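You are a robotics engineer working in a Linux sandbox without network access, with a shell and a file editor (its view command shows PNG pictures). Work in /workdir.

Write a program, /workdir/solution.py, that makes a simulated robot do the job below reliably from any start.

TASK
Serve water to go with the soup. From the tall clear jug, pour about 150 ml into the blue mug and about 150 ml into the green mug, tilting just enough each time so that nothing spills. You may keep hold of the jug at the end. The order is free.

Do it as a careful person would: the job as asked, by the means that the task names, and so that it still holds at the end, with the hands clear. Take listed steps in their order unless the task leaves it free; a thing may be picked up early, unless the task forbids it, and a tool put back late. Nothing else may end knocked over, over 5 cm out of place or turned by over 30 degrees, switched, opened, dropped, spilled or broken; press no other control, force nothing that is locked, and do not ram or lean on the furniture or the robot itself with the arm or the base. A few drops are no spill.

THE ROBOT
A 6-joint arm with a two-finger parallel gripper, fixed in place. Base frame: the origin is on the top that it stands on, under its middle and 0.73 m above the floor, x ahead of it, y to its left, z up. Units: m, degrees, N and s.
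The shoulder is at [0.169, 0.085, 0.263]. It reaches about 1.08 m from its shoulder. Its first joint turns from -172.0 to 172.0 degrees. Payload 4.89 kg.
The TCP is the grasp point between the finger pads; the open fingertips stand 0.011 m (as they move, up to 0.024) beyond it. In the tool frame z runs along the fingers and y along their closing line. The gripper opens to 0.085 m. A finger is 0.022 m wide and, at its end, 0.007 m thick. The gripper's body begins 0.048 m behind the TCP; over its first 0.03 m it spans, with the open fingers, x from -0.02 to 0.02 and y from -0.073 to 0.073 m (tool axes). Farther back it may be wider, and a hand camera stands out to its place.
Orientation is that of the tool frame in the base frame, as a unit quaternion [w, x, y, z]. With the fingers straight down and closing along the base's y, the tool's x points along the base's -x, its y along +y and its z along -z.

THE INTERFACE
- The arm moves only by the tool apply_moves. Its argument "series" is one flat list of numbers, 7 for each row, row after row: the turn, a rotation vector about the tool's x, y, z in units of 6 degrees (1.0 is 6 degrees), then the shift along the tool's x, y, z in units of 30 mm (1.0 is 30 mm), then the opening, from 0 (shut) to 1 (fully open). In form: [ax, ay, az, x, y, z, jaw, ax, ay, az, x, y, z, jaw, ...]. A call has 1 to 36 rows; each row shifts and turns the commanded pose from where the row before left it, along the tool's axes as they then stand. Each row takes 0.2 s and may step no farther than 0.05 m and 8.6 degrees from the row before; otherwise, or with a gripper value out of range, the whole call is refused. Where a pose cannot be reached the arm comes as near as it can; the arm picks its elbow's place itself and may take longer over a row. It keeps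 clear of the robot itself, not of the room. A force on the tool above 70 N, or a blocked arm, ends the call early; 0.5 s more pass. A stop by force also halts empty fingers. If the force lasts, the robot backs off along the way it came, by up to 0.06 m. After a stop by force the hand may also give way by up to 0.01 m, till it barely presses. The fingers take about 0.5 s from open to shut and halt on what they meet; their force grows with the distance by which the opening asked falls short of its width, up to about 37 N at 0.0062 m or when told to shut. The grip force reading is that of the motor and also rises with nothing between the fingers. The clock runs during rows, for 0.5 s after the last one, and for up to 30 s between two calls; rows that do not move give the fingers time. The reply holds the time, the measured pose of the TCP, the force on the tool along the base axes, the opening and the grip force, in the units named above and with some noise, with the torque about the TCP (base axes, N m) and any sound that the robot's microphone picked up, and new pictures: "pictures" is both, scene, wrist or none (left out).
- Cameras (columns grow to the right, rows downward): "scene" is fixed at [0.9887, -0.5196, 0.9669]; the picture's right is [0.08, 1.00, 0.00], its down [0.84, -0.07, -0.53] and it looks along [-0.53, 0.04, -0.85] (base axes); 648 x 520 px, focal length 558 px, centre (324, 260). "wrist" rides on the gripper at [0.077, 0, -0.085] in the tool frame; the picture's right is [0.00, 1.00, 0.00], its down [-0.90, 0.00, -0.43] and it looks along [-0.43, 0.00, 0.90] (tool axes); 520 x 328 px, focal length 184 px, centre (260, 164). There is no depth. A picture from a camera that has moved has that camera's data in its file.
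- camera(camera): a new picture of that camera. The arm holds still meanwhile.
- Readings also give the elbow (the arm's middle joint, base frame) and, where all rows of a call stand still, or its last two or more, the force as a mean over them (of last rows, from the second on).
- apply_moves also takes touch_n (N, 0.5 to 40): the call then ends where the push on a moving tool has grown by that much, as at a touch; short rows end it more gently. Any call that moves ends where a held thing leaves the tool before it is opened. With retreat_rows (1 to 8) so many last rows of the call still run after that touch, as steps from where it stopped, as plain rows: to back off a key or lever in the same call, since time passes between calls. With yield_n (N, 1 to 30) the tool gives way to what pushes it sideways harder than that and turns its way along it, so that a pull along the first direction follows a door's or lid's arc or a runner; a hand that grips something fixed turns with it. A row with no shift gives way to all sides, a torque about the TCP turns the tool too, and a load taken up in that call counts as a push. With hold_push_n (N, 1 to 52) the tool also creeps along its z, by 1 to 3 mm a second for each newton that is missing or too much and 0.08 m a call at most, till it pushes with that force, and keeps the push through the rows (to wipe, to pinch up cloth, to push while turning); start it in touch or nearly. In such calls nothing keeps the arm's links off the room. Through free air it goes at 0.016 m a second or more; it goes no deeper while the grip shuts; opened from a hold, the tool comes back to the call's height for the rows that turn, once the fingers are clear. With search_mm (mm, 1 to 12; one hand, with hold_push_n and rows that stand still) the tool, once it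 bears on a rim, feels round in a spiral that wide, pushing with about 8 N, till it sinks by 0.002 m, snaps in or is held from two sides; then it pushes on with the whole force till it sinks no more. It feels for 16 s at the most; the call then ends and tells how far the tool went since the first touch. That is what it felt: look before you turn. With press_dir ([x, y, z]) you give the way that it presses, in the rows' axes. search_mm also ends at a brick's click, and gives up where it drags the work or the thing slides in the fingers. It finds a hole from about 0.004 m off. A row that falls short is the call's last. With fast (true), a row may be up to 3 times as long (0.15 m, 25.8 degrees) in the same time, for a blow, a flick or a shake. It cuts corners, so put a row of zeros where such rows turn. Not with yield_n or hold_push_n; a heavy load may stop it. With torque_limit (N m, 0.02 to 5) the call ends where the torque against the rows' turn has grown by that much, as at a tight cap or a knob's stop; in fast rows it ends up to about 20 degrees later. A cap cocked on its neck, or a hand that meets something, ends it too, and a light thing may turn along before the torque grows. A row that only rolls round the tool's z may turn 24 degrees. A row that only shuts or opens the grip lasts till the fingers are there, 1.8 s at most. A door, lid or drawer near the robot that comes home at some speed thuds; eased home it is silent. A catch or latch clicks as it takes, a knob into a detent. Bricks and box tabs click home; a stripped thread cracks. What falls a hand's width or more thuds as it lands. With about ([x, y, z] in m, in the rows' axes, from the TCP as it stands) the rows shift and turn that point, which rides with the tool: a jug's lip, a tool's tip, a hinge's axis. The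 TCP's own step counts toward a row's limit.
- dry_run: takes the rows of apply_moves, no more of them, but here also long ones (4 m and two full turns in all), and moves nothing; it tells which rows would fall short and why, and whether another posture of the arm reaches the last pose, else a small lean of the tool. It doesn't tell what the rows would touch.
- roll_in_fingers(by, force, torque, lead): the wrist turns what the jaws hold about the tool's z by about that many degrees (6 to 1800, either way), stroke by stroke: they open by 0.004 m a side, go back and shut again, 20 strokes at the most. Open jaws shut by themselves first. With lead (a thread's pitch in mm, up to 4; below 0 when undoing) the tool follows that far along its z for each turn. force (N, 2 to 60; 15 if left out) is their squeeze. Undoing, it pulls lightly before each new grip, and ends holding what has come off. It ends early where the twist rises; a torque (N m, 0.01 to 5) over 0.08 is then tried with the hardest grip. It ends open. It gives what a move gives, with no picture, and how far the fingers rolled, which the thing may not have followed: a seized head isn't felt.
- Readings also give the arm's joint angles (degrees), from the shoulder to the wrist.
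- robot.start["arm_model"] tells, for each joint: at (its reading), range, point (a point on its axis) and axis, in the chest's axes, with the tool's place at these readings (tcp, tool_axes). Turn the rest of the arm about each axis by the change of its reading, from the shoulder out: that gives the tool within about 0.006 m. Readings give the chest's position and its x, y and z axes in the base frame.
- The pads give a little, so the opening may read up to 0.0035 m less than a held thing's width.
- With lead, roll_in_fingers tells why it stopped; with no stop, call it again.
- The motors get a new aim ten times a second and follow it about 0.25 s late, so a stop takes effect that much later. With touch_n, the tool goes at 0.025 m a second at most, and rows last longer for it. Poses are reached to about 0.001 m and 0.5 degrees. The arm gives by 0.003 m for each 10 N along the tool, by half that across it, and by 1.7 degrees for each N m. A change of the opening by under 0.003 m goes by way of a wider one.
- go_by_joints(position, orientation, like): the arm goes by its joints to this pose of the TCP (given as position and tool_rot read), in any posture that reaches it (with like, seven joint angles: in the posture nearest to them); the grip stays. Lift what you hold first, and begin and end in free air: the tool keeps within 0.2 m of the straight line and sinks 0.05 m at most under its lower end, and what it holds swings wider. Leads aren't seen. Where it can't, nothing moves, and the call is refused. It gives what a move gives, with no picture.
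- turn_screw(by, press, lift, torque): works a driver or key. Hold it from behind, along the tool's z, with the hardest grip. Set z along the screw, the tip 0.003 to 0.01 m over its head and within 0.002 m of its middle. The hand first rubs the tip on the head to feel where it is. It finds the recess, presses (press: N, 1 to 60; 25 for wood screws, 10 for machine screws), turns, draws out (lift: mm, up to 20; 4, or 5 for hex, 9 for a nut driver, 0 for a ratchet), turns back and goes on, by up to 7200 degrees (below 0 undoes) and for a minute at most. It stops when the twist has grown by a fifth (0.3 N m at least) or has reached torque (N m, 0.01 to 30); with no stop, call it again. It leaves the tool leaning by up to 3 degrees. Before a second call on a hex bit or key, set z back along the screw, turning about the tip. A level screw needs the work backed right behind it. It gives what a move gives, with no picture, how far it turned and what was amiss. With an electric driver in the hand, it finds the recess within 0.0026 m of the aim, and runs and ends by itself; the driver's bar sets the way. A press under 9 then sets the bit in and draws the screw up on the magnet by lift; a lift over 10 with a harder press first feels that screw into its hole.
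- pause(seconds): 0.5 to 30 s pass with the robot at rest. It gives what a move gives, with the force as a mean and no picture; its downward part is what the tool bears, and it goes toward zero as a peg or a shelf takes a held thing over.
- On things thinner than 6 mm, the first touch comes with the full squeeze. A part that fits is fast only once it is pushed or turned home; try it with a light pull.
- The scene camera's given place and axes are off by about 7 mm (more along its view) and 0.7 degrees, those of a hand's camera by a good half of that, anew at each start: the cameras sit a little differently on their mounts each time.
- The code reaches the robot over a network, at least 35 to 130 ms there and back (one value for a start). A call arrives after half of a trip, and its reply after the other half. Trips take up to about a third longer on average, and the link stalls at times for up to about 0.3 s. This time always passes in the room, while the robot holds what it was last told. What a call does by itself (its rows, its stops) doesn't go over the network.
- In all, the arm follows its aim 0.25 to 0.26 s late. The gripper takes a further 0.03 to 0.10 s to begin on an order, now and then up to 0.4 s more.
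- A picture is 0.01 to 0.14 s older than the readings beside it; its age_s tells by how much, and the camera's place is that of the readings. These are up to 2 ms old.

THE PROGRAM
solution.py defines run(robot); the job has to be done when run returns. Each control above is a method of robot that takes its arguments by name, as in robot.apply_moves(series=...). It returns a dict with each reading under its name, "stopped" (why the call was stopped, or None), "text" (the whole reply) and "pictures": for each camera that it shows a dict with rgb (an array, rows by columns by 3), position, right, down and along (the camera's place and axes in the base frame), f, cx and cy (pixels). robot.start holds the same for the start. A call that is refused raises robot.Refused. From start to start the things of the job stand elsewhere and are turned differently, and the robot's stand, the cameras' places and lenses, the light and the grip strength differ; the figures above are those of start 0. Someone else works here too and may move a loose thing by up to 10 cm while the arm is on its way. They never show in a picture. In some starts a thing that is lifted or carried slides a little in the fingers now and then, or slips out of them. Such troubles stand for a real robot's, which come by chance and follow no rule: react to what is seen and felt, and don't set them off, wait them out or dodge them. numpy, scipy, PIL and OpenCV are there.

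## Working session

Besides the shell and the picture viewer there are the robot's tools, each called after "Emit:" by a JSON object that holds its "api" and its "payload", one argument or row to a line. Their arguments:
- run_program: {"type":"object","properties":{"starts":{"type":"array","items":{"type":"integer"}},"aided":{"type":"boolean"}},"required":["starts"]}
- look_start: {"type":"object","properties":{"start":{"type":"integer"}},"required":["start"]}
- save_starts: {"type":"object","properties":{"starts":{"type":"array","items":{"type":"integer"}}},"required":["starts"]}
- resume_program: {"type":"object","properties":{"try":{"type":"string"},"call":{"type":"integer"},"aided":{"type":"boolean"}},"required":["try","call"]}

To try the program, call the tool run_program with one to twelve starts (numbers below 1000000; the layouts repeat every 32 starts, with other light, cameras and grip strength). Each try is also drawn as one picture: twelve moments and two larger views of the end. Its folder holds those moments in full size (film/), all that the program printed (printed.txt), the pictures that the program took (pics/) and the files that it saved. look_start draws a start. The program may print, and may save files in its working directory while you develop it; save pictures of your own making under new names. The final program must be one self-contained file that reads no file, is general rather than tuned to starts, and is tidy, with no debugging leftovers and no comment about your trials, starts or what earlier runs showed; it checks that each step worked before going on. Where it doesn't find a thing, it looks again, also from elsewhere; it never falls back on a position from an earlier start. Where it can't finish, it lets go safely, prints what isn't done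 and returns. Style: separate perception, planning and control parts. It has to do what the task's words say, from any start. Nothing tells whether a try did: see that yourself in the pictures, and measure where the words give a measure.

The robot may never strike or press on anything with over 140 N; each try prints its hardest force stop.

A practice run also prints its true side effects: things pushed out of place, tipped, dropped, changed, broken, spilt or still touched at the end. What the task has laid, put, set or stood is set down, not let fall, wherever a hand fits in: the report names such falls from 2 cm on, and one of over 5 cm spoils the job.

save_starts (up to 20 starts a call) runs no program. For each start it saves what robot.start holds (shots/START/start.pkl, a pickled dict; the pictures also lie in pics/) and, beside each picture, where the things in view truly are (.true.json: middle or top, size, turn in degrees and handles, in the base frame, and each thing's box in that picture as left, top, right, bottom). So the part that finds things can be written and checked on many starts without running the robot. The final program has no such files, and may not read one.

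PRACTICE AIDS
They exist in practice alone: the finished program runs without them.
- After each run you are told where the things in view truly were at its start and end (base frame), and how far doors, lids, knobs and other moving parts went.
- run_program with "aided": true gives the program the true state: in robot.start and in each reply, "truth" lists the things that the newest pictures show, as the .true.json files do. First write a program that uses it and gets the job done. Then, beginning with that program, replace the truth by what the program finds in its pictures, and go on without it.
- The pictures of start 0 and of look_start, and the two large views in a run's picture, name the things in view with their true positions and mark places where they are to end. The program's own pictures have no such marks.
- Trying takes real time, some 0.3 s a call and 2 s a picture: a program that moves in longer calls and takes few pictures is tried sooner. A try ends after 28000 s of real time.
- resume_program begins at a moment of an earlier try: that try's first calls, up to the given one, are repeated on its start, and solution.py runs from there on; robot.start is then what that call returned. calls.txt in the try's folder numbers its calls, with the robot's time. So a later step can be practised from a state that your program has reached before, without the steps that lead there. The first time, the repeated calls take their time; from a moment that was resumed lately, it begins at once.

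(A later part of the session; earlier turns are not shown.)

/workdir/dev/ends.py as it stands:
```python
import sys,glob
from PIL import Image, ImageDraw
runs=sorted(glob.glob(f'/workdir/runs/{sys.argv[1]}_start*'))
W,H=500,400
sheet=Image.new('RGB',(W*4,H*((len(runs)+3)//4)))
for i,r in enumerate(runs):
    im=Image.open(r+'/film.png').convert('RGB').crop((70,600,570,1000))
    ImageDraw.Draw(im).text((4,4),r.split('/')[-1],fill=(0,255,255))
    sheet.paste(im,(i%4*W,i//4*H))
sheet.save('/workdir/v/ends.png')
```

Emit:
{"api": "run_program", "payload": {
  "starts": [7016,7051,7086,7121,7156,7191,7226,7261,7266,7320,7329,7372]
}}

```text
start 7016: the program ran to its end; ended at 466 s after 152 calls; force stops 0; side effects: none; picture: runs/049_start7016/film.png
truly, at the start (base frame, m): water jug middle [0.472, -0.666, 0.105], turned 44.0 degrees; mug middle [0.357, -0.513, 0.048], turned -60.0 degrees; mug middle [0.214, -0.323, 0.048], turned -127.0 degrees; marrow piece middle [-0.018, -0.524, 0.094], turned 135.0 degrees; marrow piece middle [-0.001, -0.541, 0.094], turned 135.0 degrees; marrow piece middle [0.011, -0.558, 0.094], turned 135.0 degrees; marrow piece middle [-0.057, -0.511, 0.094], turned 135.0 degrees; marrow piece middle [-0.047, -0.529, 0.093], turned 135.0 degrees; marrow piece middle [0.015, -0.579, 0.094], turned 135.0 degrees; tomato piece middle [-0.03, -0.556, 0.091], turned 135.0 degrees; green pepper piece middle [-0.002, -0.586, 0.094], turned 135.0 degrees; bread slice middle [0.032, -0.473, 0.039]; marrow piece middle [0.019, -0.602, 0.093], turned 135.0 degrees; tomato piece middle [-0.026, -0.587, 0.095], turned 135.0 degrees; tomato piece middle [-0.077, -0.558, 0.092], turned 135.0 degrees; pumpkin piece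 middle [-0.094, -0.535, 0.092], turned 135.0 degrees
truly, at the end (base frame, m): water jug middle [0.593, -0.584, 0.105], turned 15.0 degrees; mug middle [0.357, -0.513, 0.048], turned -60.0 degrees; mug middle [0.214, -0.323, 0.048], turned -127.0 degrees
The blue mug has had 155 ml.
The green mug has had 152 ml.

start 7051: the program ran to its end; ended at 445 s after 147 calls; force stops 0; side effects: none; picture: runs/049_start7051/film.png
truly, at the start (base frame, m): water jug middle [0.786, -0.704, 0.105], turned 41.0 degrees; mug middle [0.688, -0.557, 0.048], turned -49.0 degrees; mug middle [0.508, -0.373, 0.048], turned -139.0 degrees
truly, at the end (base frame, m): water jug middle [0.414, -0.313, 0.105], turned 16.0 degrees; mug middle [0.688, -0.557, 0.048], turned -49.0 degrees; mug middle [0.508, -0.373, 0.048], turned -139.0 degrees
The blue mug has had 166 ml.
The green mug has had 144 ml.

start 7086: the program ran to its end; ended at 473 s after 152 calls; force stops 0; side effects: none; picture: runs/049_start7086/film.png
truly, at the start (base frame, m): water jug middle [0.615, -0.704, 0.105], turned -43.0 degrees; mug middle [0.532, -0.449, 0.048], turned -150.0 degrees; mug middle [0.344, -0.454, 0.048], turned -164.0 degrees
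truly, at the end (base frame, m): water jug middle [0.623, -0.574, 0.105], turned 18.0 degrees; mug middle [0.532, -0.449, 0.048], turned -150.0 degrees; mug middle [0.344, -0.454, 0.048], turned -164.0 degrees
The blue mug has had 157 ml.
The green mug has had 150 ml.

start 7121: the program ran to its end; ended at 478 s after 161 calls; force stops 0; side effects: none; picture: runs/049_start7121/film.png
truly, at the start (base frame, m): water jug middle [0.73, -0.757, 0.105], turned -113.0 degrees; mug middle [0.672, -0.513, 0.048], turned -151.0 degrees; mug middle [0.391, -0.308, 0.048], turned -31.0 degrees
truly, at the end (base frame, m): water jug middle [0.503, -0.465, 0.105], turned -136.0 degrees; mug middle [0.672, -0.513, 0.048], turned -151.0 degrees; mug middle [0.391, -0.308, 0.048], turned -31.0 degrees; soup spoon middle [0.21, -0.557, 0.038], turned 132.0 degrees; soup bowl middle [0.23, -0.575, 0.028], turned 135.0 degrees
The blue mug has had 147 ml.
The green mug has had 153 ml.

start 7156: the program ran to its end; ended at 474 s after 153 calls; force stops 0; side effects: none; picture: runs/049_start7156/film.png
truly, at the start (base frame, m): water jug middle [0.441, -0.624, 0.105], turned 143.0 degrees; mug middle [0.601, -0.448, 0.048], turned 125.0 degrees; mug middle [0.311, -0.255, 0.048], turned 160.0 degrees; marrow piece middle [0.069, -0.541, 0.094], turned 135.0 degrees; marrow piece middle [0.023, -0.529, 0.093], turned 135.0 degrees; marrow piece middle [0.014, -0.511, 0.094], turned 135.0 degrees; green pepper piece middle [0.069, -0.586, 0.094], turned 135.0 degrees; tomato piece middle [0.041, -0.556, 0.091], turned 135.0 degrees; marrow piece middle [0.09, -0.602, 0.093], turned 135.0 degrees; bread slice middle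 [0.103, -0.473, 0.039]; tomato piece middle [0.045, -0.587, 0.095], turned 135.0 degrees; bread slice middle [0.126, -0.505, 0.03]; soup spoon middle [0.21, -0.557, 0.038], turned 132.0 degrees; marrow piece middle [0.068, -0.633, 0.092], turned 135.0 degrees; tomato piece middle [-0.006, -0.558, 0.092], turned 135.0 degrees; pumpkin piece middle [-0.023, -0.535, 0.092], turned 135.0 degrees
truly, at the end (base frame, m): water jug middle [0.405, -0.366, 0.105], turned -164.0 degrees; mug middle [0.601, -0.448, 0.048], turned 125.0 degrees; mug middle [0.311, -0.255, 0.048], turned 160.0 degrees; soup spoon middle [0.21, -0.557, 0.038], turned 132.0 degrees; soup bowl middle [0.23, -0.575, 0.028], turned 135.0 degrees; bread slice middle [0.126, -0.505, 0.03]; bread slice middle [0.103, -0.473, 0.039]; bread plate middle [0.12, -0.467, 0.019], turned 135.0 degrees; bread slice middle [0.071, -0.457, 0.029]
The blue mug has had 166 ml.
The green mug has had 137 ml.

start 7191: the program ran to its end; ended at 465 s after 154 calls; force stops 0; side effects: none; picture: runs/049_start7191/film.png
truly, at the start (base frame, m): water jug middle [0.432, -0.701, 0.105], turned 139.0 degrees; mug middle [0.542, -0.508, 0.048], turned -92.0 degrees; mug middle [0.423, -0.394, 0.048], turned -124.0 degrees
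truly, at the end (base frame, m): water jug middle [0.656, -0.62, 0.105], turned 31.0 degrees; mug middle [0.542, -0.508, 0.048], turned -92.0 degrees; mug middle [0.423, -0.394, 0.048], turned -124.0 degrees
The blue mug has had 164 ml.
The green mug has had 149 ml.

start 7226: the program ran to its end; ended at 488 s after 157 calls; force stops 0; side effects: none; picture: runs/049_start7226/film.png
truly, at the start (base frame, m): water jug middle [0.616, -0.728, 0.105], turned 63.0 degrees; mug middle [0.451, -0.515, 0.048], turned 152.0 degrees; mug middle [0.392, -0.327, 0.048], turned 61.0 degrees
truly, at the end (base frame, m): water jug middle [0.627, -0.588, 0.105], turned 31.0 degrees; mug middle [0.451, -0.515, 0.048], turned 152.0 degrees; mug middle [0.392, -0.327, 0.048], turned 61.0 degrees
The blue mug has had 133 ml.
The green mug has had 156 ml.

start 7261: the program ran to its end; ended at 464 s after 153 calls; force stops 0; side effects: none; picture: runs/049_start7261/film.png
truly, at the start (base frame, m): water jug middle [0.58, -0.634, 0.105], turned 27.0 degrees; mug middle [0.568, -0.409, 0.048], turned 40.0 degrees; mug middle [0.396, -0.477, 0.048], turned 86.0 degrees; marrow piece middle [0.082, -0.558, 0.094], turned 135.0 degrees; marrow piece middle [0.085, -0.579, 0.094], turned 135.0 degrees; marrow piece middle [0.069, -0.541, 0.094], turned 135.0 degrees; marrow piece middle [0.09, -0.602, 0.093], turned 135.0 degrees; marrow piece middle [0.052, -0.524, 0.094], turned 135.0 degrees; green pepper piece middle [0.069, -0.586, 0.094], turned 135.0 degrees; tomato piece middle [0.041, -0.556, 0.091], turned 135.0 degrees; tomato piece middle [0.045, -0.587, 0.095], turned 135.0 degrees; marrow piece middle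 [0.023, -0.529, 0.093], turned 135.0 degrees; marrow piece middle [0.068, -0.633, 0.092], turned 135.0 degrees; marrow piece middle [0.014, -0.511, 0.094], turned 135.0 degrees; soup spoon middle [0.21, -0.557, 0.038], turned 132.0 degrees; onion piece middle [0.038, -0.638, 0.093], turned 135.0 degrees
truly, at the end (base frame, m): water jug middle [0.665, -0.573, 0.105], turned 17.0 degrees; mug middle [0.568, -0.409, 0.048], turned 40.0 degrees; mug middle [0.396, -0.477, 0.048], turned 86.0 degrees
The blue mug has had 152 ml.
The green mug has had 151 ml.

start 7266: the program ran to its end; ended at 444 s after 133 calls; force stops 0; side effects: none; picture: runs/049_start7266/film.png
truly, at the start (base frame, m): water jug middle [0.641, -0.669, 0.105], turned 50.0 degrees; mug middle [0.311, -0.444, 0.048], turned -54.0 degrees; mug middle [0.18, -0.273, 0.048], turned -25.0 degrees
truly, at the end (base frame, m): water jug middle [0.503, -0.452, 0.105], turned 61.0 degrees; mug middle [0.311, -0.444, 0.048], turned -54.0 degrees; mug middle [0.18, -0.273, 0.048], turned -25.0 degrees
The blue mug has had 156 ml.
The green mug has had 147 ml.

start 7320: the program ran to its end; ended at 476 s after 154 calls; force stops 0; side effects: none; picture: runs/049_start7320/film.png
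truly, at the start (base frame, m): water jug middle [0.507, -0.508, 0.105], turned 110.0 degrees; mug middle [0.427, -0.322, 0.048], turned 124.0 degrees; mug middle [0.172, -0.29, 0.048], turned -140.0 degrees
truly, at the end (base frame, m): water jug middle [0.373, -0.484, 0.105], turned 179.0 degrees; mug middle [0.427, -0.322, 0.048], turned 124.0 degrees; mug middle [0.172, -0.29, 0.048], turned -140.0 degrees; bread slice middle [0.103, -0.543, 0.039]; marrow piece middle [0.069, -0.612, 0.094], turned 135.0 degrees; soup spoon middle [0.21, -0.627, 0.038], turned 132.0 degrees; bread slice middle [0.126, -0.576, 0.03]; bread plate middle [0.12, -0.538, 0.019], turned 135.0 degrees; soup bowl middle [0.23, -0.646, 0.028], turned 135.0 degrees; bread slice middle [0.071, -0.528, 0.029]; marrow piece middle [0.014, -0.582, 0.094], turned 135.0 degrees; marrow piece middle [0.023, -0.599, 0.093], turned 135.0 degrees; marrow piece middle [0.09, -0.673, 0.093], turned 135.0 degrees; tomato piece middle [0.041, -0.627, 0.091], turned 135.0 degrees; tomato piece middle [0.045, -0.658, 0.095], turned 135.0 degrees
The blue mug has had 151 ml.
The green mug has had 156 ml.

start 7329: the program ran to its end; ended at 492 s after 161 calls; force stops 0; side effects: none; picture: runs/049_start7329/film.png
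truly, at the start (base frame, m): water jug middle [0.729, -0.762, 0.105], turned -119.0 degrees; mug middle [0.564, -0.448, 0.048], turned -24.0 degrees; mug middle [0.406, -0.299, 0.048], turned -68.0 degrees
truly, at the end (base frame, m): water jug middle [0.3, -0.182, 0.105], turned 59.0 degrees; mug middle [0.564, -0.448, 0.048], turned -24.0 degrees; mug middle [0.406, -0.299, 0.048], turned -68.0 degrees
The blue mug has had 147 ml.
The green mug has had 145 ml.

start 7372: the program ran to its end; ended at 587 s after 212 calls; force stops 0; side effects: none; picture: runs/049_start7372/film.png
truly, at the start (base frame, m): water jug middle [0.66, -0.612, 0.105], turned -81.0 degrees; mug middle [0.364, -0.688, 0.048], turned -32.0 degrees; mug middle [0.313, -0.249, 0.048], turned -122.0 degrees; marrow piece middle [0.047, -0.594, 0.094], turned 135.0 degrees; marrow piece middle [0.034, -0.577, 0.094], turned 135.0 degrees; marrow piece middle [0.017, -0.559, 0.094], turned 135.0 degrees; marrow piece middle [0.05, -0.614, 0.094], turned 135.0 degrees; green pepper piece middle [0.034, -0.622, 0.094], turned 135.0 degrees; marrow piece middle [0.054, -0.637, 0.093], turned 135.0 degrees; tomato piece middle [0.006, -0.592, 0.091], turned 135.0 degrees; bread slice middle [0.067, -0.508, 0.039]; marrow piece middle [-0.012, -0.564, 0.093], turned 135.0 degrees; soup spoon middle [0.175, -0.592, 0.038], turned 132.0 degrees; bread slice middle [0.091, -0.541, 0.03]; tomato piece middle [0.01, -0.622, 0.095], turned 135.0 degrees; cabbage piece middle [0.024, -0.653, 0.096], turned 135.0 degrees
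truly, at the end (base frame, m): water jug middle [0.468, -0.431, 0.105], turned 15.0 degrees; mug middle [0.364, -0.688, 0.048], turned -32.0 degrees
The blue mug has had 159 ml.
The green mug has had 143 ml.
```

```bash
cd /workdir && OMP_NUM_THREADS=1 python dev/ends.py 049; md5sum solution.py /tmp/final_v7.py runs/049_start7372/solution.py
```

```text
76e2886005437203563cc0630b04f790  solution.py
76e2886005437203563cc0630b04f790  /tmp/final_v7.py
76e2886005437203563cc0630b04f790  runs/049_start7372/solution.py
```

View /workdir/v/ends.png

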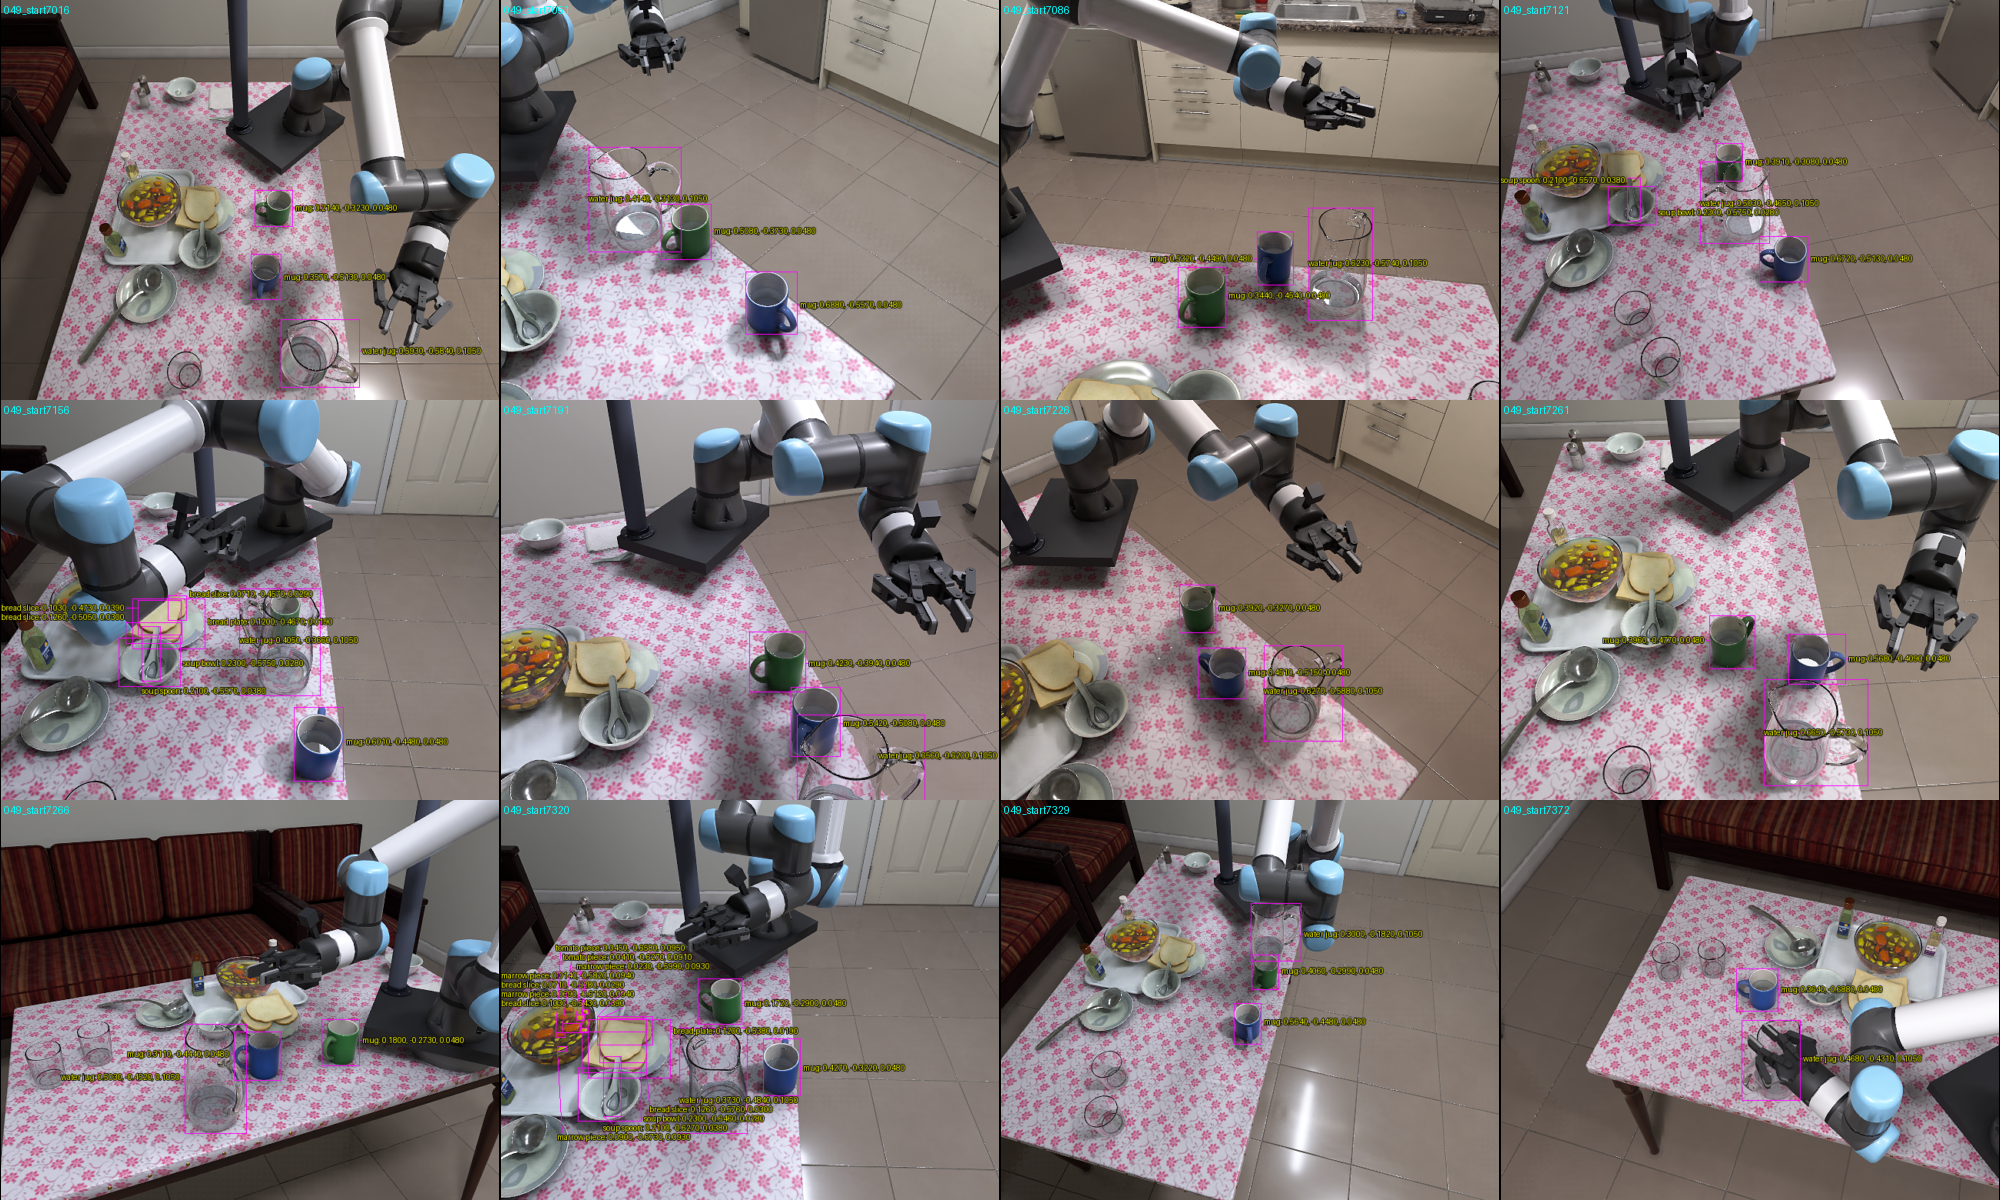

